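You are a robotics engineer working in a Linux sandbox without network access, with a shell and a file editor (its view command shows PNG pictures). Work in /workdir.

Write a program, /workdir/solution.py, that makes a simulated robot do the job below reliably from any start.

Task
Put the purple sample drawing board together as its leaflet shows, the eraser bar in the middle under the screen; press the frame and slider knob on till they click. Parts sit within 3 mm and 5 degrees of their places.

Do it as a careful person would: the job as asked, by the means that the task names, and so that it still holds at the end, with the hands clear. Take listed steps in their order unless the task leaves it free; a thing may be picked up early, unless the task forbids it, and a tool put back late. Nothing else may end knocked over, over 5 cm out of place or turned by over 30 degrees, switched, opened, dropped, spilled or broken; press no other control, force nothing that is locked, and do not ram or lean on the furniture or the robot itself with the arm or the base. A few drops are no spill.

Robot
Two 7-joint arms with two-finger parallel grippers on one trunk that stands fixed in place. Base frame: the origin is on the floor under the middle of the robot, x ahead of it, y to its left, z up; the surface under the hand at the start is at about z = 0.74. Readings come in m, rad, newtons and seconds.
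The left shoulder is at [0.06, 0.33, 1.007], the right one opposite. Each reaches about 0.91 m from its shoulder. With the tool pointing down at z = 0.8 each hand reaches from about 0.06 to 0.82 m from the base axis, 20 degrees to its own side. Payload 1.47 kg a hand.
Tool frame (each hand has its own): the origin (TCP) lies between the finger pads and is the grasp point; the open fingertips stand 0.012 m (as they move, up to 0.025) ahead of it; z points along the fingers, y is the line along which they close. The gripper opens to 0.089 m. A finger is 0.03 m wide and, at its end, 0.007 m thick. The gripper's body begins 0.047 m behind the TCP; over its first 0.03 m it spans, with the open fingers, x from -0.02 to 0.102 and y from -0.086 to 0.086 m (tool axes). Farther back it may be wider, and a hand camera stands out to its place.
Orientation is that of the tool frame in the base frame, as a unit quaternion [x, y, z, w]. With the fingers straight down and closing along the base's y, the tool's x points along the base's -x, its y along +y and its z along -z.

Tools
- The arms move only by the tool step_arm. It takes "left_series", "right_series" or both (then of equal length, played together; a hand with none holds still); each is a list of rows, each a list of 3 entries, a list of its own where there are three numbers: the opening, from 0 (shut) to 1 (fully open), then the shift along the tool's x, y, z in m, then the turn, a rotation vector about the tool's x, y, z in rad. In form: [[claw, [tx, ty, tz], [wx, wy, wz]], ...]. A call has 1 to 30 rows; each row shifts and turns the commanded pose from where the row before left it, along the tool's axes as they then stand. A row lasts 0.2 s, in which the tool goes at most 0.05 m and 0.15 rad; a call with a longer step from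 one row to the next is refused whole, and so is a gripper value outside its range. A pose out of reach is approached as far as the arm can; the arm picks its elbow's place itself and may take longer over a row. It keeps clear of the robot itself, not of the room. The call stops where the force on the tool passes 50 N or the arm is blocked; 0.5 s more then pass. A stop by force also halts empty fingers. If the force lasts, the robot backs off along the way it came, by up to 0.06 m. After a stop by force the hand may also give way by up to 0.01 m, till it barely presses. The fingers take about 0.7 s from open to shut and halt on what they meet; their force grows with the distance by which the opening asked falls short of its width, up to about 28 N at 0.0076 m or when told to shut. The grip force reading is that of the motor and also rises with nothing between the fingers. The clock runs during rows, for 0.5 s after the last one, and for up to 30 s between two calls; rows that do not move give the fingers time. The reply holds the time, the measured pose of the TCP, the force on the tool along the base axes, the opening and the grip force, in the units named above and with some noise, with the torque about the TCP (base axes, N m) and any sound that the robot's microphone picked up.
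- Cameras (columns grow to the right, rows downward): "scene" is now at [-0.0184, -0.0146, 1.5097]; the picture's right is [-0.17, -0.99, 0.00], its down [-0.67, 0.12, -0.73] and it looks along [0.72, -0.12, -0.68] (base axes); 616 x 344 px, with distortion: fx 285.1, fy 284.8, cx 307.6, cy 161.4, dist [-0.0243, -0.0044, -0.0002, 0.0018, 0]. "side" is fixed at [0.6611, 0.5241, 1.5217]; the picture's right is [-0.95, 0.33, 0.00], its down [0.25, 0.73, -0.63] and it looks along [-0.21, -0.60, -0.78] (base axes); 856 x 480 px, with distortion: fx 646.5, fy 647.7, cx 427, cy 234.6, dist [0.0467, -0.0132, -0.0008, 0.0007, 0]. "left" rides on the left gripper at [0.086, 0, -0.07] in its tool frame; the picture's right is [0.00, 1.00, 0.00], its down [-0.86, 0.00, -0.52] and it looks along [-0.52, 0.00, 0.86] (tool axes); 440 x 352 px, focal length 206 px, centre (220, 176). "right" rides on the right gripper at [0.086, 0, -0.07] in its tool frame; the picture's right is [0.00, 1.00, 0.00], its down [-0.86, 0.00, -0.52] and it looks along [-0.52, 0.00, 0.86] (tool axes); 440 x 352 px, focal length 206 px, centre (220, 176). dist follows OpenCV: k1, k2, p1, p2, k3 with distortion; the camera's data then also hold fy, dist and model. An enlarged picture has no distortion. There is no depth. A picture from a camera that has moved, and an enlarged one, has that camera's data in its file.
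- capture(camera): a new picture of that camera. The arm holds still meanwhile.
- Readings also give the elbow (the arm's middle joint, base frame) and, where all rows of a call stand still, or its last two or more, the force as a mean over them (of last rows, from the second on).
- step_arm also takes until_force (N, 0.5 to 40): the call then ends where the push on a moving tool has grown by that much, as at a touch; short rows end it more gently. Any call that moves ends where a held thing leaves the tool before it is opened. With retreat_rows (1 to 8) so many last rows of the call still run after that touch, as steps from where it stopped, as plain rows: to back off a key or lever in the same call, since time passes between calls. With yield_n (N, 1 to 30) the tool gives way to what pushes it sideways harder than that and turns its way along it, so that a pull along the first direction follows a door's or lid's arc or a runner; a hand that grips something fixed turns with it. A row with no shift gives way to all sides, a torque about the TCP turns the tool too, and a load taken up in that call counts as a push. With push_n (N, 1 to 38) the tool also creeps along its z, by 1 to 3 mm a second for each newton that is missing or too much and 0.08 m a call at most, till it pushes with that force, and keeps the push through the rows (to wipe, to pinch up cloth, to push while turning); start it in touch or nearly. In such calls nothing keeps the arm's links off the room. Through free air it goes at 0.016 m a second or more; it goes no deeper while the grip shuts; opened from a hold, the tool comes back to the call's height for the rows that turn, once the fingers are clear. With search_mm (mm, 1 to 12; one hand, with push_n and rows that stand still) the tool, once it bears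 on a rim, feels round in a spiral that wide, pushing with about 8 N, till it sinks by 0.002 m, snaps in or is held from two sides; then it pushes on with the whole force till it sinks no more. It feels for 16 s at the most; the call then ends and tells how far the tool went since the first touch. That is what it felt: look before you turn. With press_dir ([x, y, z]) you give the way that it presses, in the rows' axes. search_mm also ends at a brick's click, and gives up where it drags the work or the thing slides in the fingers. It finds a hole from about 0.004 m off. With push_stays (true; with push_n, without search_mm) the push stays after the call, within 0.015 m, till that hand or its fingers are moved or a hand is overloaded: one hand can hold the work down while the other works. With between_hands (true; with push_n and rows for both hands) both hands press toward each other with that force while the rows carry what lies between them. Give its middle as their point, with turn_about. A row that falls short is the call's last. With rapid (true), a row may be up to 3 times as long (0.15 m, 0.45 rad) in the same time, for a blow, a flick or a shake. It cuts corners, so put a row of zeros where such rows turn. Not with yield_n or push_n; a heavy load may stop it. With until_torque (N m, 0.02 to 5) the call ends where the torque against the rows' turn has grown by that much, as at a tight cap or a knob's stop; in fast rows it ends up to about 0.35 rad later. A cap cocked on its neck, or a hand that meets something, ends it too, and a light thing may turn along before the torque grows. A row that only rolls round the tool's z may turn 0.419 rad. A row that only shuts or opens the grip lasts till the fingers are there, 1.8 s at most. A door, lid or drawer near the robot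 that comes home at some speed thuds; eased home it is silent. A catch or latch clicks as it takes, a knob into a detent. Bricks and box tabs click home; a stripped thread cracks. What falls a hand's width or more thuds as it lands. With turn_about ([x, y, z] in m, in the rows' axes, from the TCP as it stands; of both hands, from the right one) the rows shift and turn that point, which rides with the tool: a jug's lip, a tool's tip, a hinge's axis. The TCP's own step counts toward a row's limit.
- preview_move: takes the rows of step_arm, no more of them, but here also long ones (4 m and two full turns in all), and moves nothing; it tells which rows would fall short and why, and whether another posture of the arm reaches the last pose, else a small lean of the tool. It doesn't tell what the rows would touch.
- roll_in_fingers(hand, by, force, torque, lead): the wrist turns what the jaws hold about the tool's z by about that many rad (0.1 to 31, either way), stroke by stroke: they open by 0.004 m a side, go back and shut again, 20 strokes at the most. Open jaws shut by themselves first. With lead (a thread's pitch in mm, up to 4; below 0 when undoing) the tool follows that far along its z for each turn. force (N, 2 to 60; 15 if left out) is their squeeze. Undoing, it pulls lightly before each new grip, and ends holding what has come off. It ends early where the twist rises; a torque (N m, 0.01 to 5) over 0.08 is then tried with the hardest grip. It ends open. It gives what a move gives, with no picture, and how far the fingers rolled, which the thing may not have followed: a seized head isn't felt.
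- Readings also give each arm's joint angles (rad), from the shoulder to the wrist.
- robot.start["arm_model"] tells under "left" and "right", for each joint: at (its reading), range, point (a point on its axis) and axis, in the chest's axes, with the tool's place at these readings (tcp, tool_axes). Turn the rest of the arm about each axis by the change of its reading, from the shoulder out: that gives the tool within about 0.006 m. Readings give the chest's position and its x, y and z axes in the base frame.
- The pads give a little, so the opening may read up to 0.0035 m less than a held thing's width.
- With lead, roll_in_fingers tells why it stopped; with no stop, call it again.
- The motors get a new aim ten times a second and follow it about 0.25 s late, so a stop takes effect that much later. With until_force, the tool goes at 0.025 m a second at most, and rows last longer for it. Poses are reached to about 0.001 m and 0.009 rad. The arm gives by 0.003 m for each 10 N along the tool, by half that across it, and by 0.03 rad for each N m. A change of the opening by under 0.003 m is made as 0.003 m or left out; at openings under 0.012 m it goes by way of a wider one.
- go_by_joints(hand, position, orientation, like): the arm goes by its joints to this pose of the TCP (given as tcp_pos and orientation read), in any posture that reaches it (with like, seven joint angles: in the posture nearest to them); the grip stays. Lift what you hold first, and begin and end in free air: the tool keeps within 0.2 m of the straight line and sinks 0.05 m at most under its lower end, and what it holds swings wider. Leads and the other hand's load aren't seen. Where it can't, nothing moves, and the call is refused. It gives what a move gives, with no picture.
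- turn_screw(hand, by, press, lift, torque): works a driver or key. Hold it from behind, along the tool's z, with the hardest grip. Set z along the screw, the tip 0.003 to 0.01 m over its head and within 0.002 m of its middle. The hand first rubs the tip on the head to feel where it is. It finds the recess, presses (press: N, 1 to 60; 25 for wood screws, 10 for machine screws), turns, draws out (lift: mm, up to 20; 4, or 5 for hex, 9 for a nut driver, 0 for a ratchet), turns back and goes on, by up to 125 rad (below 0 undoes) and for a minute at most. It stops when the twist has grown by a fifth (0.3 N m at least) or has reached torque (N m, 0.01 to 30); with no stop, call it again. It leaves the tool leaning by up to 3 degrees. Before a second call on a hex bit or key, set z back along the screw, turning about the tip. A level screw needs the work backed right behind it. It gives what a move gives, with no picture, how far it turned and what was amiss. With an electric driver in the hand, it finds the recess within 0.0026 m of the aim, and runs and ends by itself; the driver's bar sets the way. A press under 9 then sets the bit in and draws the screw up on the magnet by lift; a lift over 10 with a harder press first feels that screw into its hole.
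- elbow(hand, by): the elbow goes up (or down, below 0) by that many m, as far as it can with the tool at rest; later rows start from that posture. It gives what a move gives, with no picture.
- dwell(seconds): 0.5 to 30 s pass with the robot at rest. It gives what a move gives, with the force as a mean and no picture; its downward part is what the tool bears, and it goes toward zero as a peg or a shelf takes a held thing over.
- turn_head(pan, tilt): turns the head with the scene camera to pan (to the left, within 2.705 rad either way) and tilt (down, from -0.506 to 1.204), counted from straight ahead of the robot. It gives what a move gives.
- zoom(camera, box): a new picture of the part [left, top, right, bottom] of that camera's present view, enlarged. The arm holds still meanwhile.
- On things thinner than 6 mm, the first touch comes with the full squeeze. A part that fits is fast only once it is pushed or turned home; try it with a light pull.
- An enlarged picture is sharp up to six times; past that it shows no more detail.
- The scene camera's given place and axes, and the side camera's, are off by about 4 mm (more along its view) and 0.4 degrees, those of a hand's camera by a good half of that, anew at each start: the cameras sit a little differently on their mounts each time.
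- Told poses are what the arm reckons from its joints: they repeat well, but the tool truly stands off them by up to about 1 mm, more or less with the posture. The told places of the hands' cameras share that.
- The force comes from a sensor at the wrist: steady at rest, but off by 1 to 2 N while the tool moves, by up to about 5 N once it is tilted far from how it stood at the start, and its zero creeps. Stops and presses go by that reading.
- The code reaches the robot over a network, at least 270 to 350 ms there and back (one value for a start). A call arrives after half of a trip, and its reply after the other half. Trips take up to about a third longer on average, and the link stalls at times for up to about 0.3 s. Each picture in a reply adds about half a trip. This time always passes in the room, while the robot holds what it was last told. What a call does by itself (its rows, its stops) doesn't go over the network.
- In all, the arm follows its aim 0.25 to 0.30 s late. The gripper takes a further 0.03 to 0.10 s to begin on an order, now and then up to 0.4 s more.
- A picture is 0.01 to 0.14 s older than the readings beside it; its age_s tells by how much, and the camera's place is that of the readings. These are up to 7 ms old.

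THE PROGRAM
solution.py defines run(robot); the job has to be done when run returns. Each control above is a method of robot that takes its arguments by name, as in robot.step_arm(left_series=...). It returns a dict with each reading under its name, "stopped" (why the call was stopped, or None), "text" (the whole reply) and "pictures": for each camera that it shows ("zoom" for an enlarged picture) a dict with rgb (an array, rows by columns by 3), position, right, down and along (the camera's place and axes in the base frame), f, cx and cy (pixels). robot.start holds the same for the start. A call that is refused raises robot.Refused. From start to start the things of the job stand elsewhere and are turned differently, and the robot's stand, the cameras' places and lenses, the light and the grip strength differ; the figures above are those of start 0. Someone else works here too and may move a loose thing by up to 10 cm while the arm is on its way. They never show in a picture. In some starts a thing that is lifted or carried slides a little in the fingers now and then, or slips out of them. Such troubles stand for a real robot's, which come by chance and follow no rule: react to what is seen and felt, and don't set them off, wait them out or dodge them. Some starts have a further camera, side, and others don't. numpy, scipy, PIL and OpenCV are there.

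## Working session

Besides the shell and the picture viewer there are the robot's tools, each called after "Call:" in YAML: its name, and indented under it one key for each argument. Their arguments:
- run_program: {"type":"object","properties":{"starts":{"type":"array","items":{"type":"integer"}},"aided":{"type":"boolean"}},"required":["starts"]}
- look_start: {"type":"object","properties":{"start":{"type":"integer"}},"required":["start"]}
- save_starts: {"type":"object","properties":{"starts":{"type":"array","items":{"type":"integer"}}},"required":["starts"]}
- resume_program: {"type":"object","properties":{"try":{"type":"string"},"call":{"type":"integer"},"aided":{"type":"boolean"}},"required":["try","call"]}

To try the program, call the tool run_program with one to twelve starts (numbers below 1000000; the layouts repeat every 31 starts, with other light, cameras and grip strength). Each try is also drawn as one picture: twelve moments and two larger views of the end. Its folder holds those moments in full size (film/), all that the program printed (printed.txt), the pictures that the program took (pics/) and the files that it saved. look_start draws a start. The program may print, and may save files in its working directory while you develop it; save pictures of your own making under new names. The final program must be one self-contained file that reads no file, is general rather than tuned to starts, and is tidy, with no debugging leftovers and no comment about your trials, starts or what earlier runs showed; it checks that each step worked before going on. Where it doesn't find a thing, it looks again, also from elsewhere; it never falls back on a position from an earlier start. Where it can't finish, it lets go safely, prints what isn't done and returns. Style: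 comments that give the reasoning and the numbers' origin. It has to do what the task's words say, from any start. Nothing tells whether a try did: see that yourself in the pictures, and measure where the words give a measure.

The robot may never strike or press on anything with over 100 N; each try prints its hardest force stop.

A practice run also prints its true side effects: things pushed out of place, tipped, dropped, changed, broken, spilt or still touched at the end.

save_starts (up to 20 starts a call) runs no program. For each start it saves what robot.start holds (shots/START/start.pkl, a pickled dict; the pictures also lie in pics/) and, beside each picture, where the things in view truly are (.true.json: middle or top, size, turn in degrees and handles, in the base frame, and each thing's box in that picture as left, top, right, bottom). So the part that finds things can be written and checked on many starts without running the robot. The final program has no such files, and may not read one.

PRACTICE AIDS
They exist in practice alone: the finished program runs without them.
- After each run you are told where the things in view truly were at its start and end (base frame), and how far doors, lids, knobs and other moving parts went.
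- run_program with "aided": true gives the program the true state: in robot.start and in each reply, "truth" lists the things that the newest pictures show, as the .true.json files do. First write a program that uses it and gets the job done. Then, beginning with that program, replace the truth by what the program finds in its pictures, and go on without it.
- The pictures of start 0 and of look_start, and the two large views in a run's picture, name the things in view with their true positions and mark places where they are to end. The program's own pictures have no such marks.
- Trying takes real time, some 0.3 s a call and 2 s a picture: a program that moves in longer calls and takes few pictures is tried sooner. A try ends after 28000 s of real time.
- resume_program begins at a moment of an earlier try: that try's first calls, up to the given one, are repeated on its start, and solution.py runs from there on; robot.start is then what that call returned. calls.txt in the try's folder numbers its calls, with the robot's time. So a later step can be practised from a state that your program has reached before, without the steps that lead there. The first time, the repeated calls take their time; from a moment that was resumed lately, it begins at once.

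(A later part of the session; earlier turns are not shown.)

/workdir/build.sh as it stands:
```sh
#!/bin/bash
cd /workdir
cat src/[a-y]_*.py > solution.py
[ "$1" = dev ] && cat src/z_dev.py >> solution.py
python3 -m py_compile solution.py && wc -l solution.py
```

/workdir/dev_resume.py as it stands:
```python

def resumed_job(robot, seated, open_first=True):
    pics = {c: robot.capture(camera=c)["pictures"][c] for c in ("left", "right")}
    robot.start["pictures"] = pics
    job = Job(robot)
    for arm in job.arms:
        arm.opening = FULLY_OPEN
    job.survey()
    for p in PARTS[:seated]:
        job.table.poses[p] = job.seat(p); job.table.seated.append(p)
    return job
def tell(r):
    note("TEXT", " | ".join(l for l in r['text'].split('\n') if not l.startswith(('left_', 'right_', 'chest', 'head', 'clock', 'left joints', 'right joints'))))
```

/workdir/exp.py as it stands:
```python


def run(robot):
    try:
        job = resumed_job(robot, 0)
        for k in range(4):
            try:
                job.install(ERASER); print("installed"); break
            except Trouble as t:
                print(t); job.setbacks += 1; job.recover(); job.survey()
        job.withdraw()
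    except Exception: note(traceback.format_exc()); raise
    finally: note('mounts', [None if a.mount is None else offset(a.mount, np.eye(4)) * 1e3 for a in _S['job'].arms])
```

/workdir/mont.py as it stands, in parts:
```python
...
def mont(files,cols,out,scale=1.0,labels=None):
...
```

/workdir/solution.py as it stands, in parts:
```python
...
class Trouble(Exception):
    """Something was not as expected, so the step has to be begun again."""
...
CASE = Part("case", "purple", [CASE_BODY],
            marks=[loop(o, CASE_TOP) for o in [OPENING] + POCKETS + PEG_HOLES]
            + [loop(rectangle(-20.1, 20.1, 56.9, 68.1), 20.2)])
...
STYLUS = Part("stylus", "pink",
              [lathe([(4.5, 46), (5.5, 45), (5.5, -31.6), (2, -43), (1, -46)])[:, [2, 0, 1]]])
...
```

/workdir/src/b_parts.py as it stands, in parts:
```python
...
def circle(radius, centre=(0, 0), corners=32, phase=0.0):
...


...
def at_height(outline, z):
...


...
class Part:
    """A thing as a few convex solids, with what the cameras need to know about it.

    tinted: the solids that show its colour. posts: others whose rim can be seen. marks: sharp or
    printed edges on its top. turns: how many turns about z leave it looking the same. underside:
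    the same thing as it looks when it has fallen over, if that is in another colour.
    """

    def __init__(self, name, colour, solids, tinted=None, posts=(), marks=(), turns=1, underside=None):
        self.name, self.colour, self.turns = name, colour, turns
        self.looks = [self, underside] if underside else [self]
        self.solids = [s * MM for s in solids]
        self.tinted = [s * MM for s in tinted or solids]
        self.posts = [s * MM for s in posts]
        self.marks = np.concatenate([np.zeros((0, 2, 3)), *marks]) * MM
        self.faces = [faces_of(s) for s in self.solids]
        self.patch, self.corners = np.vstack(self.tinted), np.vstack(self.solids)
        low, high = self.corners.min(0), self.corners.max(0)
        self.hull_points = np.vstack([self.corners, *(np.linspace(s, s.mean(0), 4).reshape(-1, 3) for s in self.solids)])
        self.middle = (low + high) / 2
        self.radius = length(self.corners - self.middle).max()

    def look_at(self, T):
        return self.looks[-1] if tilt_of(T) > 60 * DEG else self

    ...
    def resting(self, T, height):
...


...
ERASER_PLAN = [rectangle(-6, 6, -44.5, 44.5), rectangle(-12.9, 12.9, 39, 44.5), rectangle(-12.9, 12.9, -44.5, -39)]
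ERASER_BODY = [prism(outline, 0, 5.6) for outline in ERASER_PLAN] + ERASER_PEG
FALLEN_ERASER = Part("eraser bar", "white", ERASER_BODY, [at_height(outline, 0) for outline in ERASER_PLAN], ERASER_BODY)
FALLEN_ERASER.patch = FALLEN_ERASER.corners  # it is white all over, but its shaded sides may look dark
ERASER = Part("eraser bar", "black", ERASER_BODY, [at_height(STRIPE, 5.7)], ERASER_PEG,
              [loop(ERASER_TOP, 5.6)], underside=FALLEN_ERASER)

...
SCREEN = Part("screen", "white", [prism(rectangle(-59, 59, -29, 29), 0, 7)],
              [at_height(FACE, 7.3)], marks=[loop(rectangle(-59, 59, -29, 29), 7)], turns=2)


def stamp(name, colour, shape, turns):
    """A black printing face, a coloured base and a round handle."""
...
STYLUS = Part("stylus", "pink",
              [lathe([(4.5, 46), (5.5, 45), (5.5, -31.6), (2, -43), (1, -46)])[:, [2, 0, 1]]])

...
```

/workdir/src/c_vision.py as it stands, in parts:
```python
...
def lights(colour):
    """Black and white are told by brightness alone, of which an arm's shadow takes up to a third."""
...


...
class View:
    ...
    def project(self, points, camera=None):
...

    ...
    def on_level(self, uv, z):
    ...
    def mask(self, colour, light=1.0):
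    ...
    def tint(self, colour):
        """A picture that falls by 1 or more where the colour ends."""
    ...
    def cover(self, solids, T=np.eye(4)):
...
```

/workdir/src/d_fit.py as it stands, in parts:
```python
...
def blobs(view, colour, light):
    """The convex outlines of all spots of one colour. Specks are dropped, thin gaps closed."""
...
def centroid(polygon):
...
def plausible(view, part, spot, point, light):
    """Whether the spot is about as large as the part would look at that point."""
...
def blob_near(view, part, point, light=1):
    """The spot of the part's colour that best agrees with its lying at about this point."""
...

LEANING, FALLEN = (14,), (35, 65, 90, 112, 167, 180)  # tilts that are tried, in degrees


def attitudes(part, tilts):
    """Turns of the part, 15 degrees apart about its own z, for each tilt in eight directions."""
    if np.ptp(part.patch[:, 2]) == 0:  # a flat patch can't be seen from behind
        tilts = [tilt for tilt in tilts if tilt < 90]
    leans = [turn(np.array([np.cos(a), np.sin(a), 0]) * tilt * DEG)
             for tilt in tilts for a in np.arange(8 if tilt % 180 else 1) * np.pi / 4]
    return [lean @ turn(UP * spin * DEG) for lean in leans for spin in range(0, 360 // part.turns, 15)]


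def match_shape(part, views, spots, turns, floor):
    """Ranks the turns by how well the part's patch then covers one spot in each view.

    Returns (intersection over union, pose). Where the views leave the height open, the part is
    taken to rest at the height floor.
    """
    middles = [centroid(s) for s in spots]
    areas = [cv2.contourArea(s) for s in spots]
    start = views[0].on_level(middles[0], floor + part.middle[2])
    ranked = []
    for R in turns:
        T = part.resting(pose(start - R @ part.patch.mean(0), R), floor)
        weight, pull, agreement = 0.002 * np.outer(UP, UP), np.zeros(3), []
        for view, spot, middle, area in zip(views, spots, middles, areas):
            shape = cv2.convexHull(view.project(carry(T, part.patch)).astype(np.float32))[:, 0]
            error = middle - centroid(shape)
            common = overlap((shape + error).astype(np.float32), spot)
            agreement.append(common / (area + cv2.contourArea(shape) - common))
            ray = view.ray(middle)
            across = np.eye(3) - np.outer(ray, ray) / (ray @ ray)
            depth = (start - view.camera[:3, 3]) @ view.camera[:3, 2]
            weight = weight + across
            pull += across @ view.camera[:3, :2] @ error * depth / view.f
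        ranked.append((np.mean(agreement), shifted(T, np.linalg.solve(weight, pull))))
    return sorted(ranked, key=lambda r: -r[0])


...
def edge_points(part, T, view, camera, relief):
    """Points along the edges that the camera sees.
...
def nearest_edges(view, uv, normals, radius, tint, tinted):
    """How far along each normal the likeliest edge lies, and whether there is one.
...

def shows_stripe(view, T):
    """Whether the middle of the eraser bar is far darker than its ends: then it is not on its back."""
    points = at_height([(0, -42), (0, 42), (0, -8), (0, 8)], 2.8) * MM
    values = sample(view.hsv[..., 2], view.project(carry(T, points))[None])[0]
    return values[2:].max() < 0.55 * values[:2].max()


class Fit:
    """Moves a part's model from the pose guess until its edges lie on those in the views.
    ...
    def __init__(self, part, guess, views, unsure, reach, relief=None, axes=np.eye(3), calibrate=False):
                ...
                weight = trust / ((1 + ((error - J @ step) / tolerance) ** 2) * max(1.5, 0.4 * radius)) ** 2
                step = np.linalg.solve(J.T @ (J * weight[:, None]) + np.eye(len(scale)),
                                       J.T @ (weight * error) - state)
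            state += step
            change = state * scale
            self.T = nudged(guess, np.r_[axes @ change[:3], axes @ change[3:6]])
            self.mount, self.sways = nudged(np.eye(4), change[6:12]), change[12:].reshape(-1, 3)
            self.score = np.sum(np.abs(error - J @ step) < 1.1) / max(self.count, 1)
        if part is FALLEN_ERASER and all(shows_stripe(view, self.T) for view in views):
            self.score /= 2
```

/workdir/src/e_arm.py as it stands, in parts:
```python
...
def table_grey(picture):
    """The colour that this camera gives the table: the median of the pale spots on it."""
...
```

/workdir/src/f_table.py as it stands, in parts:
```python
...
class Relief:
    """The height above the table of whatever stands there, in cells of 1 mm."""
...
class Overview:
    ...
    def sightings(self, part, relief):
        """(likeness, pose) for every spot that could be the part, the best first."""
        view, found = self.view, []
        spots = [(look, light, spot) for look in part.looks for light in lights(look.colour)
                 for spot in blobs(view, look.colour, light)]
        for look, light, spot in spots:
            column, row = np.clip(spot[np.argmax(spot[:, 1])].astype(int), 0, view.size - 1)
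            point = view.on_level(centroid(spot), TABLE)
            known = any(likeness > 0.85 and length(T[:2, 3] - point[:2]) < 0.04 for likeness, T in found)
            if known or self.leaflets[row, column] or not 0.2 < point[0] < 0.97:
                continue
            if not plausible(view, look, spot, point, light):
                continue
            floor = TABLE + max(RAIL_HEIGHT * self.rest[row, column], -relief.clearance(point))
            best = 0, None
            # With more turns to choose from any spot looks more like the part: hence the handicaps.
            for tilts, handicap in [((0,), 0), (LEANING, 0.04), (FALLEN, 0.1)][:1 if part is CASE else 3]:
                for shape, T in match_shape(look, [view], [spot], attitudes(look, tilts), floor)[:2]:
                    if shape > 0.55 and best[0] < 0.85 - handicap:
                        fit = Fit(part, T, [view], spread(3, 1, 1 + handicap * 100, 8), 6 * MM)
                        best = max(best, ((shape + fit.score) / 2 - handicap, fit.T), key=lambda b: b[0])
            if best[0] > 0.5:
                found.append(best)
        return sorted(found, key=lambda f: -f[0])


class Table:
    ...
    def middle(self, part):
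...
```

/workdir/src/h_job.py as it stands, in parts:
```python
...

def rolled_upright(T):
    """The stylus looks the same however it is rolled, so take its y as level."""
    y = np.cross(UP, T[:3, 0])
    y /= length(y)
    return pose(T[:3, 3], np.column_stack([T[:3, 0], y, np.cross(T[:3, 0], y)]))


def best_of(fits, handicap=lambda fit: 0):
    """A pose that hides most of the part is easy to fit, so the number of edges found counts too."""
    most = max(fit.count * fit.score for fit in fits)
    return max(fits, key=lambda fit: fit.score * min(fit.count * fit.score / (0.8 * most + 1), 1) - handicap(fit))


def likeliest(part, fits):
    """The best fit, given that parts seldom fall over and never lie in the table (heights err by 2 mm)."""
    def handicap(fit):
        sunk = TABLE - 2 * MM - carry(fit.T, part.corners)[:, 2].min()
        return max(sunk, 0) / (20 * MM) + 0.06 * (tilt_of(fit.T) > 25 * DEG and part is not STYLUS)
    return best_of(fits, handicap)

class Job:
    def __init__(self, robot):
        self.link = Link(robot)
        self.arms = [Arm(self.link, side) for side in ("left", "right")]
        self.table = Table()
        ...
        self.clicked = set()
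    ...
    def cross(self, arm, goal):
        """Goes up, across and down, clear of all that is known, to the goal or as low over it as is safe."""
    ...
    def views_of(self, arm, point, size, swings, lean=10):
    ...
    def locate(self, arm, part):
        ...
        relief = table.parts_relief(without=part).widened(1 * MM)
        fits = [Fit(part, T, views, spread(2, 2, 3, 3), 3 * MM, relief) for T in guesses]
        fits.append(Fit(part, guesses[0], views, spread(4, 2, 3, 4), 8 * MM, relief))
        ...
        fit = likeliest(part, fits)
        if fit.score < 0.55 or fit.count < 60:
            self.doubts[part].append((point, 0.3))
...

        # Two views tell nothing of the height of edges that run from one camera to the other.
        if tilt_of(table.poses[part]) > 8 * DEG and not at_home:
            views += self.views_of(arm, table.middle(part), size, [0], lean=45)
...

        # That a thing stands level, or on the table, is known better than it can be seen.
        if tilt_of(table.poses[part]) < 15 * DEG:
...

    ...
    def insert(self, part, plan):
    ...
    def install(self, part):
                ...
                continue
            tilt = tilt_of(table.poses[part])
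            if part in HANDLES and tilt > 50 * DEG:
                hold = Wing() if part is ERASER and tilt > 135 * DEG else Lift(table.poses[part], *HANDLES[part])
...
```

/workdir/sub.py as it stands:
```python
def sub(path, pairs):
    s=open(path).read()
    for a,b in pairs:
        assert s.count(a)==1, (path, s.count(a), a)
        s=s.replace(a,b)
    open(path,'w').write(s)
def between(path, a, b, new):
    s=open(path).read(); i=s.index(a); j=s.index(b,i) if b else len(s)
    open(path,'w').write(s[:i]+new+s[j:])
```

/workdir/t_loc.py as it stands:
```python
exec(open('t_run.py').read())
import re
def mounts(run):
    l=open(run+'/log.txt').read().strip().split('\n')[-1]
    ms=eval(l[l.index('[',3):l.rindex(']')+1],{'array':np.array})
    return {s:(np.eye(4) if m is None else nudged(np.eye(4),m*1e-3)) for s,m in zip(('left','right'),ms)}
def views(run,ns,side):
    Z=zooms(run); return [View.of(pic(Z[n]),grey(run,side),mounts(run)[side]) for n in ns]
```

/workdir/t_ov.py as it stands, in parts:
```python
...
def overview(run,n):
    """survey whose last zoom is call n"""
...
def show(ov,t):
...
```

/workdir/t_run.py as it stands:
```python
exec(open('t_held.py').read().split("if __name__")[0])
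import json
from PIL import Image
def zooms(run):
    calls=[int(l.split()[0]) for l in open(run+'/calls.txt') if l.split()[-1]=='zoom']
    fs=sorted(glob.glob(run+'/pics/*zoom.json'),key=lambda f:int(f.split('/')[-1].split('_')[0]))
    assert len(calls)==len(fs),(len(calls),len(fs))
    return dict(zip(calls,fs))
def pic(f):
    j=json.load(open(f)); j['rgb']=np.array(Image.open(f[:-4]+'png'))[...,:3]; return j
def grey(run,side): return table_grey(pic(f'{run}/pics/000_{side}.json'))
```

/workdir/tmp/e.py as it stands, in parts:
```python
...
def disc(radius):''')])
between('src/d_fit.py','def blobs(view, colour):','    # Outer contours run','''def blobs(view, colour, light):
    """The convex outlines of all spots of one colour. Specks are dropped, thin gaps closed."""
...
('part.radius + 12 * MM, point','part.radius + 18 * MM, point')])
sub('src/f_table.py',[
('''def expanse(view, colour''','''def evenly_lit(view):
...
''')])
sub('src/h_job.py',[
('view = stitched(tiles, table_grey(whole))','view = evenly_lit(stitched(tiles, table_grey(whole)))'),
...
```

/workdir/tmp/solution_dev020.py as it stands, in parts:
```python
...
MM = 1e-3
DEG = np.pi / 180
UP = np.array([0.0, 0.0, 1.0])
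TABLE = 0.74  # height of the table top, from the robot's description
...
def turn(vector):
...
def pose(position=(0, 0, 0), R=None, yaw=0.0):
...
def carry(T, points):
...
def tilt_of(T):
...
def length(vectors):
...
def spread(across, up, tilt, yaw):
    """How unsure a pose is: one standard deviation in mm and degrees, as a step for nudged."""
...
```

```bash
cd /workdir && cp -r src /workdir/tmp/src_ctx7 && cat > /tmp/e1.py <<'EOF'
from sub import *
between('src/d_fit.py', 'def attitudes(part, tilts):', 'def match_shape(', '''def attitudes(part, tilts):
    """Turns of the part, 15 degrees apart about the vertical, for each tilt to eight of its sides."""
    if np.ptp(part.patch[:, 2]) == 0:  # a flat patch can't be seen from behind
        tilts = [tilt for tilt in tilts if tilt < 90]
    period = 360 // part.turns
    return [turn(UP * yaw * DEG) @ turn(np.array([np.cos(side * DEG), np.sin(side * DEG), 0]) * tilt * DEG)
            for tilt in tilts for side in range(0, period if tilt % 180 else 1, 45)
            for yaw in range(0, 360 if tilt % 180 else period, 15)]


''')
s=open('src/h_job.py').read()
i=s.index('def best_of('); j=s.index('class Job:')
moved=s[i:j]
s=s[:i]+s[j:]
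open('src/h_job.py','w').write(s)
open('src/d_fit.py','a').write('\n\n'+moved+'''def recognise(part, views, guesses, relief):
    """Fits the part from the guesses, and from the turns that best match the spots at the first one."""
    point = carry(guesses[0], part.middle)
    fits = [Fit(part, T, views, spread(2, 2, 3, 3), 3 * MM, relief) for T in guesses]
    fits.append(Fit(part, guesses[0], views, spread(4, 2, 3, 4), 8 * MM, relief))
    for look, tilts, light in itertools.product(part.looks, ((0, *LEANING), FALLEN), lights(part.colour)):
        spots = [blob_near(view, look, point, light) for view in views]
        if any(spot is None for spot in spots):
            continue
        for _, T in match_shape(look, views, spots, attitudes(look, tilts), point[2] - part.middle[2])[:6]:
            fits.append(Fit(part, T, views, spread(3, 4, 10, 8), 4 * MM, relief))
        if likeliest(part, fits).score > 0.85:
            break
    return likeliest(part, fits)
''')
between('src/h_job.py', '        fits = [Fit(part, T, views, spread(2, 2, 3, 3)', '        if fit.score < 0.55 or', '        fit = recognise(part, views, guesses, relief)\n')
EOF
PYTHONPATH=. python /tmp/e1.py && head -20 t_held.py && cat > t_side.py <<'EOF'
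exec(open('t_loc.py').read())
import sys,time
from mont import mont
def drawfit(part,fit,v,relief=None):
    part=part.look_at(fit.T)
    im=np.clip(v.rgb*140,0,255).astype(np.uint8)[...,::-1].copy()
    P,uv,N,t=edge_points(part,fit.T,v,v.camera,relief)
    e,ok=nearest_edges(v,uv,N,2.5,v.tint(part.colour),t)
    for p,o in zip(uv,ok&(abs(e)<1.1)): cv2.circle(im,tuple(np.round(p*16).astype(int)),10,(0,255,0) if o else (0,0,255),-1,shift=4)
    return im
run='runs/033_start49'
cases=[((23,26),'left',(.594,.380,.767)),((62,65),'left',(.39,-.068,.755)),((102,105),'right',(.387,-.068,.766)),((123,126),'left',(.40,-.06,.76))]
if len(sys.argv)>1:
    FALLEN_ERASER.tinted=FALLEN_ERASER.solids; FALLEN_ERASER.posts=[]
ims=[]
for ns,side,p in cases:
    vs=views(run,ns,side); t=time.time()
    fit=recognise(ERASER,vs,[pose(np.array(p)-ERASER.middle)],None)
    print(ns,round(fit.score,2),fit.count,(carry(fit.T,ERASER.middle)*1e3).round(1),round(tilt_of(fit.T)/DEG),round(time.time()-t,1))
    ims+=[drawfit(ERASER,fit,v) for v in vs]
mont(ims,4,'/tmp/m1.jpg',0.9)
EOF
./build.sh && python t_side.py && python t_side.py 1
```

```text
import pickle,glob,sys,numpy as np,cv2
src=''.join(open(f).read() for f in sorted(glob.glob('src/[a-g]_*.py'))); exec(src)
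np.set_printoptions(suppress=True,precision=2,linewidth=170)
BY={p.name:p for p in PARTS+[CASE]}
def load(f):
    d=pickle.load(open(f,'rb')); v=View(d['rgb'].astype(np.float32),d['camera'],d['f'],d['centre']); v.in_front=d['in_front']; d['view']=v; d['P']=BY[d['part']]; return d
def draw(d,T,s=70,gain=200,label=''):
    v=d['view']; part=d['P']
    P,uv,N,t=edge_points(part,T,v,v.camera,None)
    c=v.project(carry(T,part.middle)); k=280/s
    M=np.array([[k,0,280-k*c[0]],[0,k,280-k*c[1]]])
    im=cv2.warpAffine(np.clip(v.rgb*gain,0,255).astype(np.uint8)[...,::-1],M,(560,560),flags=cv2.INTER_CUBIC)
    if len(P):
        e,ok=nearest_edges(v,uv,N,2.5,v.tint(part.colour),t)
        for p,o in zip(uv,ok&(abs(e)<1.1)): cv2.circle(im,tuple(np.round((p*k+M[:,2])*16).astype(int)),20,(0,255,0) if o else (0,255,255),-1,shift=4)
    cv2.putText(im,label,(4,16),0,0.5,(0,255,255)); return im
def sheet(ims,n=3,f='tmp/m.png'):
    while len(ims)%n: ims.append(ims[0]*0)
    cv2.imwrite(f,np.vstack([np.hstack(ims[i:i+n]) for i in range(0,len(ims),n)]))
if __name__=='__main__':
1797 solution.pyTraceback (most recent call last):
  File "/workdir/t_side.py", line 17, in <module>
    vs=views(run,ns,side); t=time.time()
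  File "<string>", line 8, in views
  File "<string>", line 7, in zooms
AssertionError: (51, 41)
```

```bash
cd /workdir && python - <<'EOF'
from sub import *
sub('t_run.py',[("    assert len(calls)==len(fs),(len(calls),len(fs))\n","    if len(calls)!=len(fs): calls=[c-OFFSET for c in calls[-len(fs):]]\n"),("import json\n","import json\nOFFSET=42\n"),
("def grey(run,side): return table_grey(pic(f'{run}/pics/000_{side}.json'))","def grey(run,side): return table_grey(pic(sorted(glob.glob(f'{run}/pics/*_{side}.json'))[0]))")])
EOF
python t_side.py && python t_side.py 1
```

```text
(23, 26) 0.91 687 [606.9 392.1 750.7] 175 2.0
(62, 65) 0.41 533 [394.6 -61.  772.7] 24 1.0
(102, 105) 0.55 600 [396.2 -69.6 755.3] 103 0.8
(123, 126) 0.41 562 [398.6 -63.2 790.2] 9 0.9
(23, 26) 0.9 345 [607.1 392.  750.7] 176 1.6
(62, 65) 0.79 325 [397.3 -69.3 754.2] 116 1.3
(102, 105) 0.7 313 [396.8 -69.2 750.5] 116 1.4
(123, 126) 0.63 334 [399.8 -70.8 769.6] 112 1.2
```

View /tmp/m1.jpg

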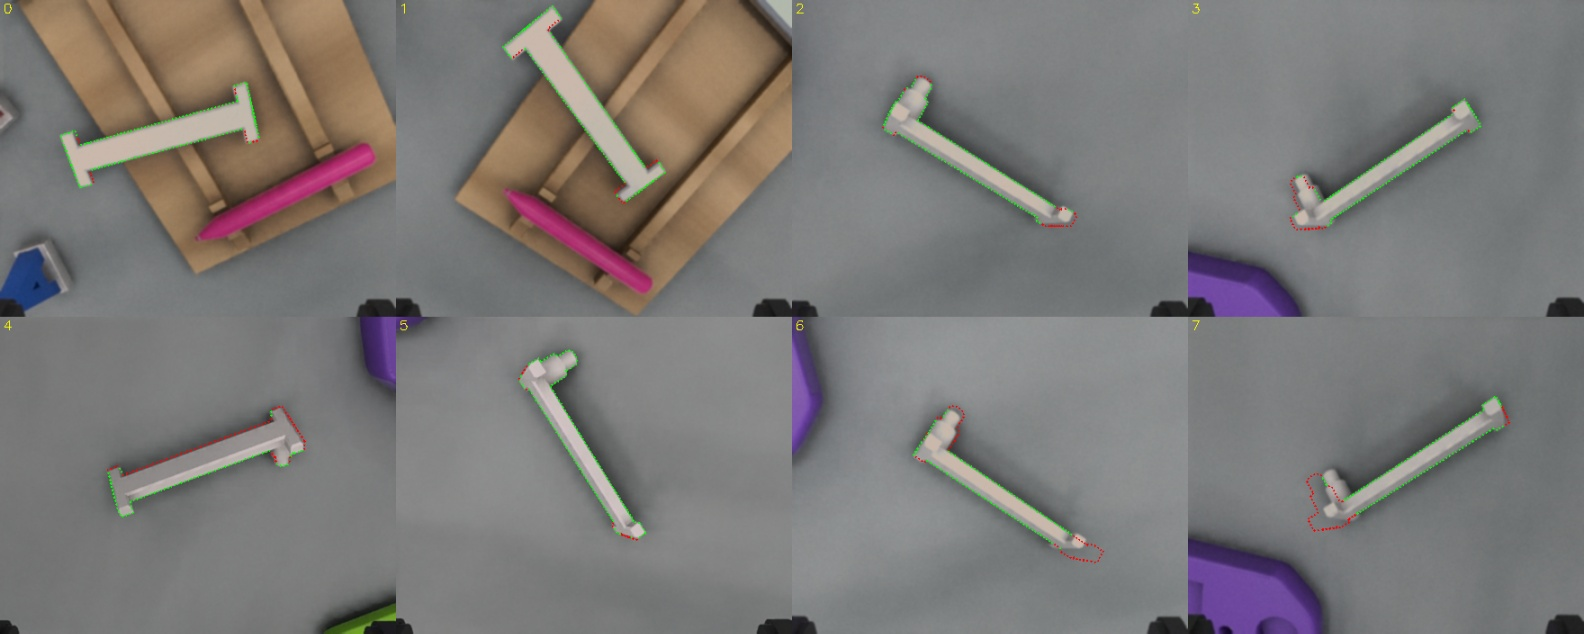

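```bash
cd /workdir && python - <<'EOF'
from sub import *
sub('src/d_fit.py',[('''            break
    return likeliest(part, fits)
''','''            break
    for _ in range(2):  # shaded sides are missing from the spots, so the height may have begun far off
        best = likeliest(part, fits)
        if best.score < 0.85:
            fits += [Fit(part, T, views, spread(3, 4, 6, 4), reach * MM, relief)
                     for T in (best.T, part.resting(best.T, TABLE)) for reach in (2, 6)]
    return likeliest(part, fits)
''')])
EOF
python t_side.py && python t_side.py 1
```

```text
(23, 26) 0.91 687 [606.9 392.1 750.7] 175 1.5
(62, 65) 0.43 507 [393.9 -59.9 762.6] 18 1.8
(102, 105) 0.57 599 [397.2 -68.7 755.4] 103 1.6
(123, 126) 0.41 562 [398.6 -63.2 790.2] 9 1.8
(23, 26) 0.9 345 [607.1 392.  750.7] 176 1.7
(62, 65) 0.97 317 [396.7 -68.6 749.1] 117 1.6
(102, 105) 0.72 310 [396.8 -69.3 750.1] 116 1.7
(123, 126) 0.77 309 [398.  -70.3 750.7] 102 1.8
```

```bash
cd /workdir && python - <<'EOF'
from sub import *
sub('src/b_parts.py',[('''FALLEN_ERASER = Part("eraser bar", "white", ERASER_BODY, [at_height(outline, 0) for outline in ERASER_PLAN], ERASER_BODY)
FALLEN_ERASER.patch = FALLEN_ERASER.corners  # it is white all over, but its shaded sides may look dark
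''','''FALLEN_ERASER = Part("eraser bar", "white", ERASER_BODY)
''')])
sub('src/d_fit.py',[('(35, 65, 90, 112, 167, 180)','(35, 65, 90, 115, 167, 180)')])
EOF
python t_side.py; cat > t_side2.py <<'EOF'
exec(open('t_ov.py').read())
import time
run='runs/033_start49'
for n in (9,73,88,112):
    ov=overview(run,n); t=time.time()
    f=ov.sightings(ERASER,Relief())
    print(n,round(time.time()-t,1),[(round(l,2),tuple((carry(T,ERASER.middle)*1e3).round().astype(int).tolist()),round(tilt_of(T)/DEG)) for l,T in f])
    if n==73:
        im=np.clip(ov.view.rgb*140,0,255).astype(np.uint8)[...,::-1].copy()
        for l,T in f:
            m=ov.view.cover(ERASER.solids,T); cv2.drawContours(im,cv2.findContours(m.view(np.uint8),cv2.RETR_LIST,cv2.CHAIN_APPROX_NONE)[0],-1,(0,255,0),1)
        cv2.imwrite('/tmp/m2.png',im)
EOF
python t_side2.py
```

```text
(23, 26) 0.9 345 [607.1 392.  750.7] 176 1.8
(62, 65) 0.97 318 [396.7 -68.5 748.9] 117 1.7
(102, 105) 0.72 312 [396.7 -69.3 750.1] 116 1.6
(123, 126) 0.76 306 [398.1 -70.5 751.6] 97 1.8
9 6.3 [(np.float64(0.71), (600, 390, 768), 0), (np.float64(0.7), (601, 393, 768), 0)]
73 5.5 [(np.float64(0.65), (672, 347, 768), 0), (np.float64(0.54), (384, -69, 758), 57)]
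88 3.9 [(np.float64(0.63), (672, 367, 768), 0), (np.float64(0.53), (384, -68, 758), 57)]
112 3.3 [(np.float64(0.55), (384, -69, 758), 57)]
```

View /tmp/m2.png

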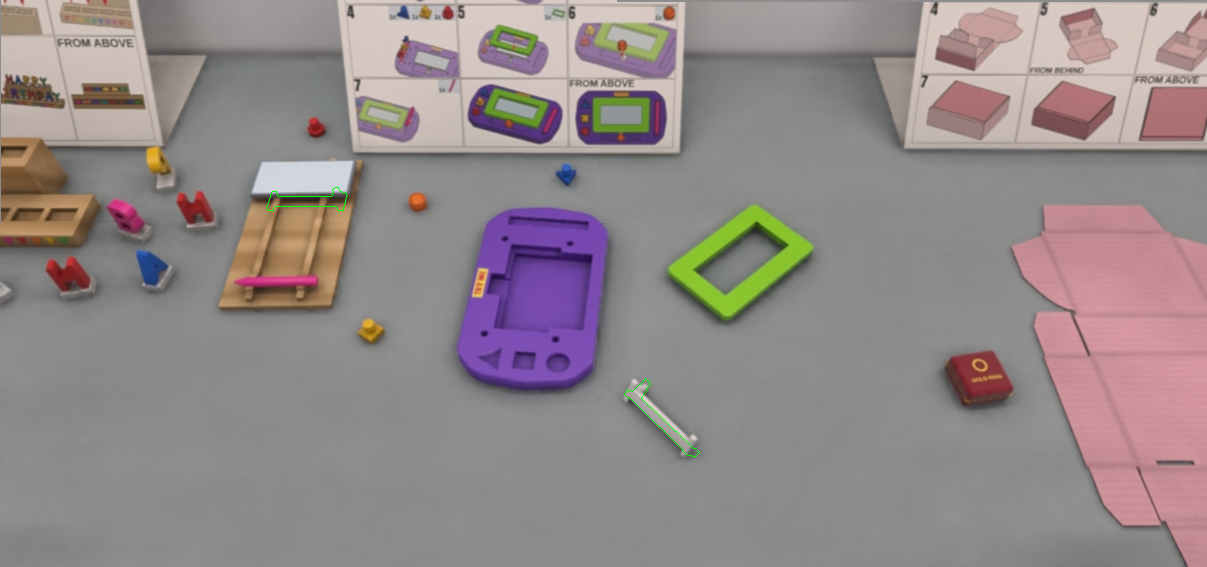

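```bash
cd /workdir && python - <<'EOF'
from sub import *
sub('src/d_fit.py',[('''    if np.ptp(part.patch[:, 2]) == 0:  # a flat patch can't be seen from behind
        tilts = [tilt for tilt in tilts if tilt < 90]
''','''    tilts = [tilt for tilt in tilts if part.tilts[0] <= tilt <= part.tilts[1]]
''')])
sub('src/b_parts.py',[('''turns about z leave it looking the same. underside:
    the same thing as it looks when it has fallen over, if that is in another colour.''','''turns about z leave it looking the same. tilts:
    at which it looks like this, in degrees. underside: how it looks at greater ones.'''),
('marks=(), turns=1, underside=None):\n        self.name, self.colour, self.turns = name, colour, turns','marks=(), turns=1,\n                 tilts=(0, 180), underside=None):\n        self.name, self.colour, self.turns, self.tilts = name, colour, turns, tilts'),
('tilt_of(T) > 60 * DEG else self','tilt_of(T) > self.tilts[1] * DEG else self'),
('"white", ERASER_BODY)','"white", ERASER_BODY, tilts=(70, 180))'),
('underside=FALLEN_ERASER)','tilts=(0, 70), underside=FALLEN_ERASER)'),
('7)], turns=2)\n\n\ndef stamp','7)], turns=2, tilts=(0, 70))\n\n\ndef stamp')])
EOF
python t_side.py; python t_side2.py; cat t_survey.py
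```

```text
(23, 26) 0.9 345 [607.1 392.  750.7] 176 0.6
(62, 65) 0.97 318 [396.7 -68.5 748.9] 117 0.6
(102, 105) 0.72 312 [396.7 -69.3 750.1] 116 0.7
(123, 126) 0.76 306 [398.1 -70.5 751.6] 97 0.7
9 2.0 [(np.float64(0.6), (584, 383, 769), 159), (np.float64(0.58), (587, 382, 768), 178)]
73 2.1 [(np.float64(0.65), (672, 347, 768), 0)]
88 2.3 [(np.float64(0.63), (672, 367, 768), 0)]
112 2.2 []
import pickle,time,sys
for f in ('a_geom','b_parts','c_vision','d_fit','e_arm','f_table'): exec(open(f'src/{f}.py').read())
from mont import mont
from tools_layouts import truth
np.set_printoptions(suppress=True,precision=2,linewidth=150)
names={'drawing board case':CASE,'eraser bar':ERASER,'screen panel':SCREEN,'triangle shape stamp':STAMPS[0],'square shape stamp':STAMPS[1],'round shape stamp':STAMPS[2],'screen frame':FRAME,'slider knob':KNOB,'drawing stylus':STYLUS}
if __name__=='__main__':
  ims=[]
  for s in (12,26):
    d=pickle.load(open(f'runs/012_start{s}/survey.pkl','rb')); th=truth(s); t=time.time()
    g=np.median([table_grey(p) for p in d['tiles']],0); v=stitched(d['tiles'],g); O=Overview(v); rel=Relief(); tb=Table()
    for n,p in names.items():
        R=O.sightings(p,rel)
        if not R: print(n,'none'); continue
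        tb.poses[p]=R[0][1]
        print(n,np.array([r[0] for r in R]),(tb.middle(p)-th[n]['centre'])*1e3,round(yaw_of(R[0][1])/DEG),th[n]['yaw'],round(tilt_of(R[0][1])/DEG))
    print(time.time()-t); tb.map_the_rest(O); print(time.time()-t); h=tb.relief().heights
    ims.append(cv2.applyColorMap(np.clip(h.T[::-1,::-1][150:1000]/0.07*255,0,255).astype(np.uint8),cv2.COLORMAP_TURBO))
  mont(ims,1,'tmp/m.png',0.6)
```

```bash
cd /workdir && cat > t_side3.py <<'EOF'
exec(open('t_ov.py').read())
run='runs/033_start49'
ov=overview(run,73); v=ov.view; look=FALLEN_ERASER
p=np.array([.397,-.069,.75]); c=v.project(p)
ims=[]
for light in lights('white'):
    sp=[s for s in blobs(v,'white',light) if length(centroid(s)-c)<50]
    print(light,[(round(cv2.contourArea(s)),plausible(v,look,s,v.on_level(centroid(s),TABLE),light)) for s in sp])
    for s in sp:
        if cv2.contourArea(s)>3000: continue
        R=match_shape(look,[v],[s],attitudes(look,FALLEN),TABLE)[:5]
        for sh,T in R:
            f=Fit(ERASER,T,[v],spread(3,1,11,8),6*MM)
            print('  ',round(sh,2),round(tilt_of(T)/DEG),'->',round(f.score,2),round(tilt_of(f.T)/DEG),carry(f.T,look.middle)*1e3)
    x,y=c.astype(int); crop=lambda a: cv2.resize(a[y-60:y+60,x-60:x+60],None,fx=4,fy=4,interpolation=cv2.INTER_NEAREST)
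    ims.append(crop(np.dstack([v.mask('white',light).view(np.uint8)*255]*3)))
ims.insert(0,crop(np.clip(v.rgb*140,0,255).astype(np.uint8)[...,::-1]))
cv2.imwrite('/tmp/m2.png',np.hstack(ims))
EOF
python t_side3.py
```

```text
1 [(1468, True)]
   0.78 115 -> 0.29 113 [369.02 -58.81 774.44]
   0.73 115 -> 0.25 111 [382.47 -61.77 749.69]
   0.71 90 -> 0.79 107 [390.61 -67.86 749.22]
   0.71 90 -> 0.33 88 [391.08 -52.84 753.3 ]
   0.7 90 -> 0.58 95 [381.04 -59.87 779.33]
0.85 []
0.7 []
```

```bash
cd /workdir && python - <<'EOF'
from sub import *
sub('src/f_table.py',[('''            for tilts, handicap in [((0,), 0), (LEANING, 0.04), (FALLEN, 0.1)][:1 if part is CASE else 3]:
                for shape, T in match_shape(look, [view], [spot], attitudes(look, tilts), floor)[:2]:''','''            for tilts, handicap, tried in [((0,), 0, 2), (LEANING, 0.04, 2), (FALLEN, 0.1, 6)][:1 if part is CASE else 3]:
                for shape, T in match_shape(look, [view], [spot], attitudes(look, tilts), floor)[:tried]:''')])
between('src/h_job.py','        fit = recognise(part, views, guesses, relief)\n','        # That a thing stands level','''        fit = recognise(part, views, guesses, relief)
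        if fit.score < 0.55 or fit.count < 60:
            self.doubts[part].append((point, 0.3))
            raise Trouble("it is not where it seemed to be")
        table.poses[part] = rolled_upright(fit.T) if part is STYLUS else fit.T

        # Two views tell nothing of the height of edges that run from one camera to the other.
        tilt = tilt_of(table.poses[part])
        if tilt > 8 * DEG and not at_home:
            views += self.views_of(arm, table.middle(part), size, [0], lean=45)
            ends = [fit.T, fit.T @ pose(yaw=np.pi)][:2 if part is ERASER else 1]  # its peg may have been hidden
            fit = recognise(part, views, ends, relief)
            table.poses[part] = rolled_upright(fit.T) if part is STYLUS else fit.T

        # Right fits score 0.85 and more, those on a wrong edge 0.7. The white of a fallen eraser
        # bar is as grey as the table where it is shaded, so it has fewer edges to show.
        if fit.score < (0.66 if part.look_at(fit.T) is FALLEN_ERASER else 0.78) - self.leniency:
            self.doubts[part].append((point, 0.1))
            raise Trouble("it can't be made out clearly")

''')
sub('src/h_job.py',[('''        tilt = tilt_of(table.poses[part])
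        if tilt > 8 * DEG and not at_home:''','''        if tilt_of(table.poses[part]) > 8 * DEG and not at_home:''')])
EOF
python t_side2.py; ./build.sh dev; cat dev_resume.py exp.py >> solution.py
```

```text
9 4.2 [(np.float64(0.62), (584, 383, 769), 159), (np.float64(0.6), (584, 383, 769), 159)]
73 2.8 [(np.float64(0.65), (672, 347, 768), 0), (np.float64(0.65), (391, -68, 749), 107)]
88 2.8 [(np.float64(0.65), (391, -68, 749), 107), (np.float64(0.63), (672, 367, 768), 0)]
112 2.3 [(np.float64(0.64), (391, -68, 749), 107)]
1892 solution.py
```

```bash
cd /workdir && python - <<'EOF'
from sub import *
between('src/h_job.py','def rolled_upright(T):','class Job:','')
sub('src/d_fit.py',[('def shows_stripe(view, T):','''def rolled_upright(T):
    """The stylus looks the same however it is rolled, so take its y as level."""
    y = np.cross(UP, T[:3, 0])
    y /= length(y)
    return pose(T[:3, 3], np.column_stack([T[:3, 0], y, np.cross(T[:3, 0], y)]))


def shows_stripe(view, T):'''),
('''        if part is FALLEN_ERASER and all''','''        if part is STYLUS:
            self.T = rolled_upright(self.T)
        if part is FALLEN_ERASER and all'''),
(' > 25 * DEG and part is not STYLUS)',' > 25 * DEG)')])
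sub('src/b_parts.py',[('(1, -46)])[:, [2, 0, 1]]])','(1, -46)])[:, [2, 0, 1]]], tilts=(0, 40))')])
between('src/h_job.py','''        table.poses[part] = rolled_upright(fit.T) if part is STYLUS else fit.T

        # Two views''','        # That a thing stands level','''
        # Two views tell nothing of the height of edges that run from one camera to the other.
        if tilt_of(fit.T) > 8 * DEG and not at_home:
            views += self.views_of(arm, carry(fit.T, part.middle), size, [0], lean=45)
            ends = [fit.T, fit.T @ pose(yaw=np.pi)][:2 if part is ERASER else 1]  # its peg may have been hidden
            fit = recognise(part, views, ends, relief)

        # Right fits score 0.85 and more, those on a wrong edge 0.7. The white of a fallen eraser
        # bar is as grey as the table where it is shaded, so it has fewer edges to show.
        if fit.score < (0.66 if part.look_at(fit.T) is FALLEN_ERASER else 0.78) - self.leniency:
            self.doubts[part].append((point, 0.1))
            raise Trouble("it can't be made out clearly")
        table.poses[part] = fit.T

''')
EOF
./build.sh dev; cat dev_resume.py exp.py >> solution.py; python -c "import solution"; rm -f log.txt
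```

```text
1893 solution.py
```

Call:
resume_program:
  try: "031_start49"
  call: 40

```text
start 49: the program ran to its end; ended at 355 s after 164 calls; force stops 0; side effects: none; picture: runs/034_start49/film.png
truly, at the start (base frame, m): drawing board case middle [0.552, 0.066, 0.75], turned -5.0 degrees; eraser bar middle [0.637, 0.39, 0.768], turned 157.0 degrees; screen panel middle [0.719, 0.358, 0.76], turned -89.0 degrees; round shape stamp middle [0.824, 0.369, 0.751], turned 140.0 degrees; square shape stamp middle [0.501, 0.242, 0.751], turned -34.0 degrees; triangle shape stamp middle [0.74, 0.04, 0.751], turned -23.0 degrees; drawing stylus middle [0.557, 0.354, 0.761], turned -89.0 degrees; screen frame middle [0.599, -0.167, 0.748], turned 132.0 degrees; slider knob middle [0.692, 0.217, 0.747], turned -39.0 degrees; capital a sign letter middle [0.575, 0.495, 0.765], turned 170.0 degrees; capital h sign letter middle [0.56, 0.58, 0.765], turned -78.0 degrees; parts rest middle [0.649, 0.356, 0.75], turned -89.0 degrees; capital h sign letter middle [0.66, 0.47, 0.765], turned -82.0 degrees; capital b sign letter middle [0.645, 0.545, 0.765], turned -110.0 degrees; capital t sign letter middle [0.555, 0.67, 0.765], turned -125.0 degrees; capital p sign letter middle [0.73, 0.535, 0.765], turned -165.0 degrees
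truly, at the end (base frame, m): drawing board case middle [0.552, 0.066, 0.75], turned -5.0 degrees; eraser bar middle [0.398, -0.069, 0.748], turned -49.0 degrees; screen panel middle [0.719, 0.358, 0.76], turned -89.0 degrees; round shape stamp middle [0.824, 0.369, 0.751], turned 140.0 degrees; square shape stamp middle [0.501, 0.242, 0.751], turned -34.0 degrees; triangle shape stamp middle [0.74, 0.04, 0.751], turned -23.0 degrees; drawing stylus middle [0.558, 0.354, 0.761], turned -89.0 degrees; screen frame middle [0.599, -0.167, 0.748], turned 132.0 degrees; slider knob middle [0.692, 0.217, 0.747], turned -39.0 degrees; pink birthday box front wall middle [0.318, -0.61, 0.741], turned to -0.0 degrees (shut 90.0, open 0.0); pink birthday box left front ear middle [0.318, -0.503, 0.741], turned to -0.0 degrees (shut 90.0, open 0.0); pink birthday box wall top middle [0.289, -0.61, 0.741], turned to -0.0 degrees (shut 90.0, open 0.0); pink birthday box inner wall middle [0.261, -0.61, 0.741], turned to -0.0 degrees (shut 90.0, open 0.0); pink birthday box middle [0.411, -0.61, 0.741], turned -90.0 degrees; pink birthday box left side middle [0.41, -0.503, 0.741], turned to -0.0 degrees (shut 90.0, open 0.0); pink birthday box right front ear middle [0.318, -0.717, 0.741], turned to -0.0 degrees (shut 90.0, open 0.0)
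truly, parts that move: pink birthday box front wall turns from 90 (shut) to 0 (open) degrees: -0 at the start, -0 to -0 on the way, -0 at the end; pink birthday box left front ear turns from 90 (shut) to 0 (open) degrees: -0 at the start, -0 to -0 on the way, -0 at the end; pink birthday box wall top turns from 90 (shut) to 0 (open) degrees: -0 at the start, -0 to -0 on the way, -0 at the end; pink birthday box inner wall turns from 90 (shut) to 0 (open) degrees: -0 at the start, -0 to -0 on the way, -0 at the end; pink birthday box left side turns from 90 (shut) to 0 (open) degrees: -0 at the start, -0 to -0 on the way, -0 at the end; pink birthday box right front ear turns from 90 (shut) to 0 (open) degrees: -0 at the start, -0 to -0 on the way, -0 at the end
it is no longer where it was
it is no longer where it was
it is no longer where it was
the fingers met something on the way down
```

```bash
cd /workdir && cut -c1-260 runs/034_start49/log.txt | sed -n 14,200p | grep -v sighted; ls runs/034_start49/ov
```

```text
[35]     fit 35 eraser bar [0.67] 203 d [-0.51  0.18  0.06 -0.06  0.02 -0.67] z 21.8 tilt 176.5
[35] recover t=134
[35] survey t=134
[43] install eraser bar t=141
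[43] locate left eraser bar t=141
[52]     fit 48 eraser bar [0.3  0.32 0.42 0.56 0.85 0.91 0.85 0.63] 334 d [ 10.15   5.89 -18.11  -6.34 -30.76   0.9 ] z 21.6 tilt 176.3
[54]     fit 48 eraser bar [0.88 0.89 0.87] 516 d [  0.14   0.33  -2.07   2.75  -5.32 179.85] z 21.5 tilt 177.2
[54] aside 433.62 above 18.55
[54]   plan left hold 0 pitch 0 roll 0 cost 16.0 staged True tilt after 124
[54] grasp eraser bar  t=169
[60]     fit 58 eraser bar [0.7] 200 d [-0.45  0.01 -0.16  0.05 -0.02  0.08] z 21.3 tilt 177.1
[61]     l {'until_force': 4} F [0.0, -0.2, 0.0] gap 0.0148 z 0.7818 
[64] set_down left  t=184
[68] contorted [-0.117, 0.911, 0.93, 2.601, 0.195, -1.056, -0.812]
[74]     l {'until_force': 4} F [0.0, 0.0, 0.6] gap 0.0059 z 0.784 
[78] locate left eraser bar t=209
[85]     fit 81 eraser bar [0.96 0.96] 314 d [-0.33  0.21 -0.46 -5.11 -3.98  0.41] z 13.8 tilt 117.3
[85] contorted [-0.194, 0.463, 1.246, 2.766, 0.705, -0.684, -0.764]
[90]     fit 81 eraser bar [0.91 0.78 0.91] 481 d [ 0.2   0.08 -0.5  -0.34 -0.54  0.  ] z 13.3 tilt 116.7
[90] aside 280.92 above 19.67
[90]   plan left hold 0 pitch 68 roll 0 cost 7.0 staged True tilt after 56
[90] grasp eraser bar  t=233
[94] TROUBLE grasp it is no longer where it was
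[94]     fit 94 eraser bar [0.49] 168 d [-0.47  0.64  0.09  0.01 -0.01  0.13] z 13.4 tilt 116.7
[94] recover t=238
[94] survey t=238
[102] install eraser bar t=247
[102] locate right eraser bar t=247
[102] measure_case right t=247
[113]     fit 107 case [0.94 0.48] 1758 d [ 5.23 -2.1   0.   -0.    0.    0.  ] z 0.0 tilt 0.0
[120]     fit 116 eraser bar [0.75 0.75 0.76 0.16 0.75 0.43 0.43 0.16 0.79 0.75 0.78 0.75 0.79 0.75 0.78 0.75] 329 d [-1.68 -1.99 -0.39  0.27 -0.87  0.44] z 12.4 tilt 106.3
[122]     fit 116 eraser bar [0.84 0.7  0.84 0.83 0.43 0.18 0.16 0.26 0.33 0.83 0.84 0.83 0.84 0.83 0.84 0.83 0.84] 491 d [-0.2   0.4   0.8   7.35  6.04 -0.19] z 13.2 tilt 115.8
[122] aside 280.34 above 19.79
[122]   plan right hold 0 pitch 69 roll 0 cost 7.1 staged True tilt after 55
[122] grasp eraser bar  t=288
[126] TROUBLE grasp it is no longer where it was
[126]     fit 126 eraser bar [0.49] 173 d [-0.11  0.71  0.02  0.    0.   -0.07] z 13.3 tilt 115.8
[126] recover t=297
[126] survey t=297
[134] install eraser bar t=305
[134] locate right eraser bar t=305
[143]     fit 139 eraser bar [0.94 0.95] 328 d [-1.43 -1.33  0.13  7.44  5.37 -0.07] z 13.0 tilt 116.2
[145]     fit 139 eraser bar [0.96 0.81 0.96] 488 d [ 0.01  0.06 -0.22  0.08  0.1  -0.03] z 12.7 tilt 116.3
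[145] aside 280.46 above 19.15
[145]   plan right hold 0 pitch 69 roll -0 cost 7.2 staged True tilt after 55
[145] grasp eraser bar  t=330
[150]     fit 149 eraser bar [0.53] 172 d [-0.27  0.97  0.09  0.    0.01 -0.15] z 12.8 tilt 116.3
[151]     r {'until_force': 4} F [-0.6, -0.7, 0.7] gap 0.0196 z 0.7821 stopped in row 4 (right hand): touch; the commanded pose now lies on the row's line, as far along as the tool got
[151] TROUBLE grasp the fingers met something on the way down
[151] recover t=341
[154] survey t=345
[162] recover t=352
[162] mounts [array([ 1.93,  0.3 , -4.47,  1.73,  0.94,  0.27]), array([ 1.6 , -0.6 , -0.46,  2.3 ,  2.11,  0.61])]
009_survey.jpg
014_case.jpg
017_case.jpg
020_case.jpg
020_survey.jpg
024_eraser.jpg
027_eraser.jpg
031_eraser.jpg
035_eraser.jpg
043_survey.jpg
048_eraser.jpg
051_eraser.jpg
054_eraser.jpg
058_eraser.jpg
081_eraser.jpg
084_eraser.jpg
090_eraser.jpg
094_eraser.jpg
102_survey.jpg
107_case.jpg
110_case.jpg
113_case.jpg
116_eraser.jpg
119_eraser.jpg
122_eraser.jpg
126_eraser.jpg
134_survey.jpg
139_eraser.jpg
142_eraser.jpg
145_eraser.jpg
149_eraser.jpg
162_survey.jpg
```

```bash
cd /workdir && cd runs/034_start49/ov && python /workdir/mont.py /tmp/m1.jpg 3 1.2 035_eraser.jpg 058_eraser.jpg 094_eraser.jpg 126_eraser.jpg 149_eraser.jpg 145_eraser.jpg
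```

```text
(no output)
```

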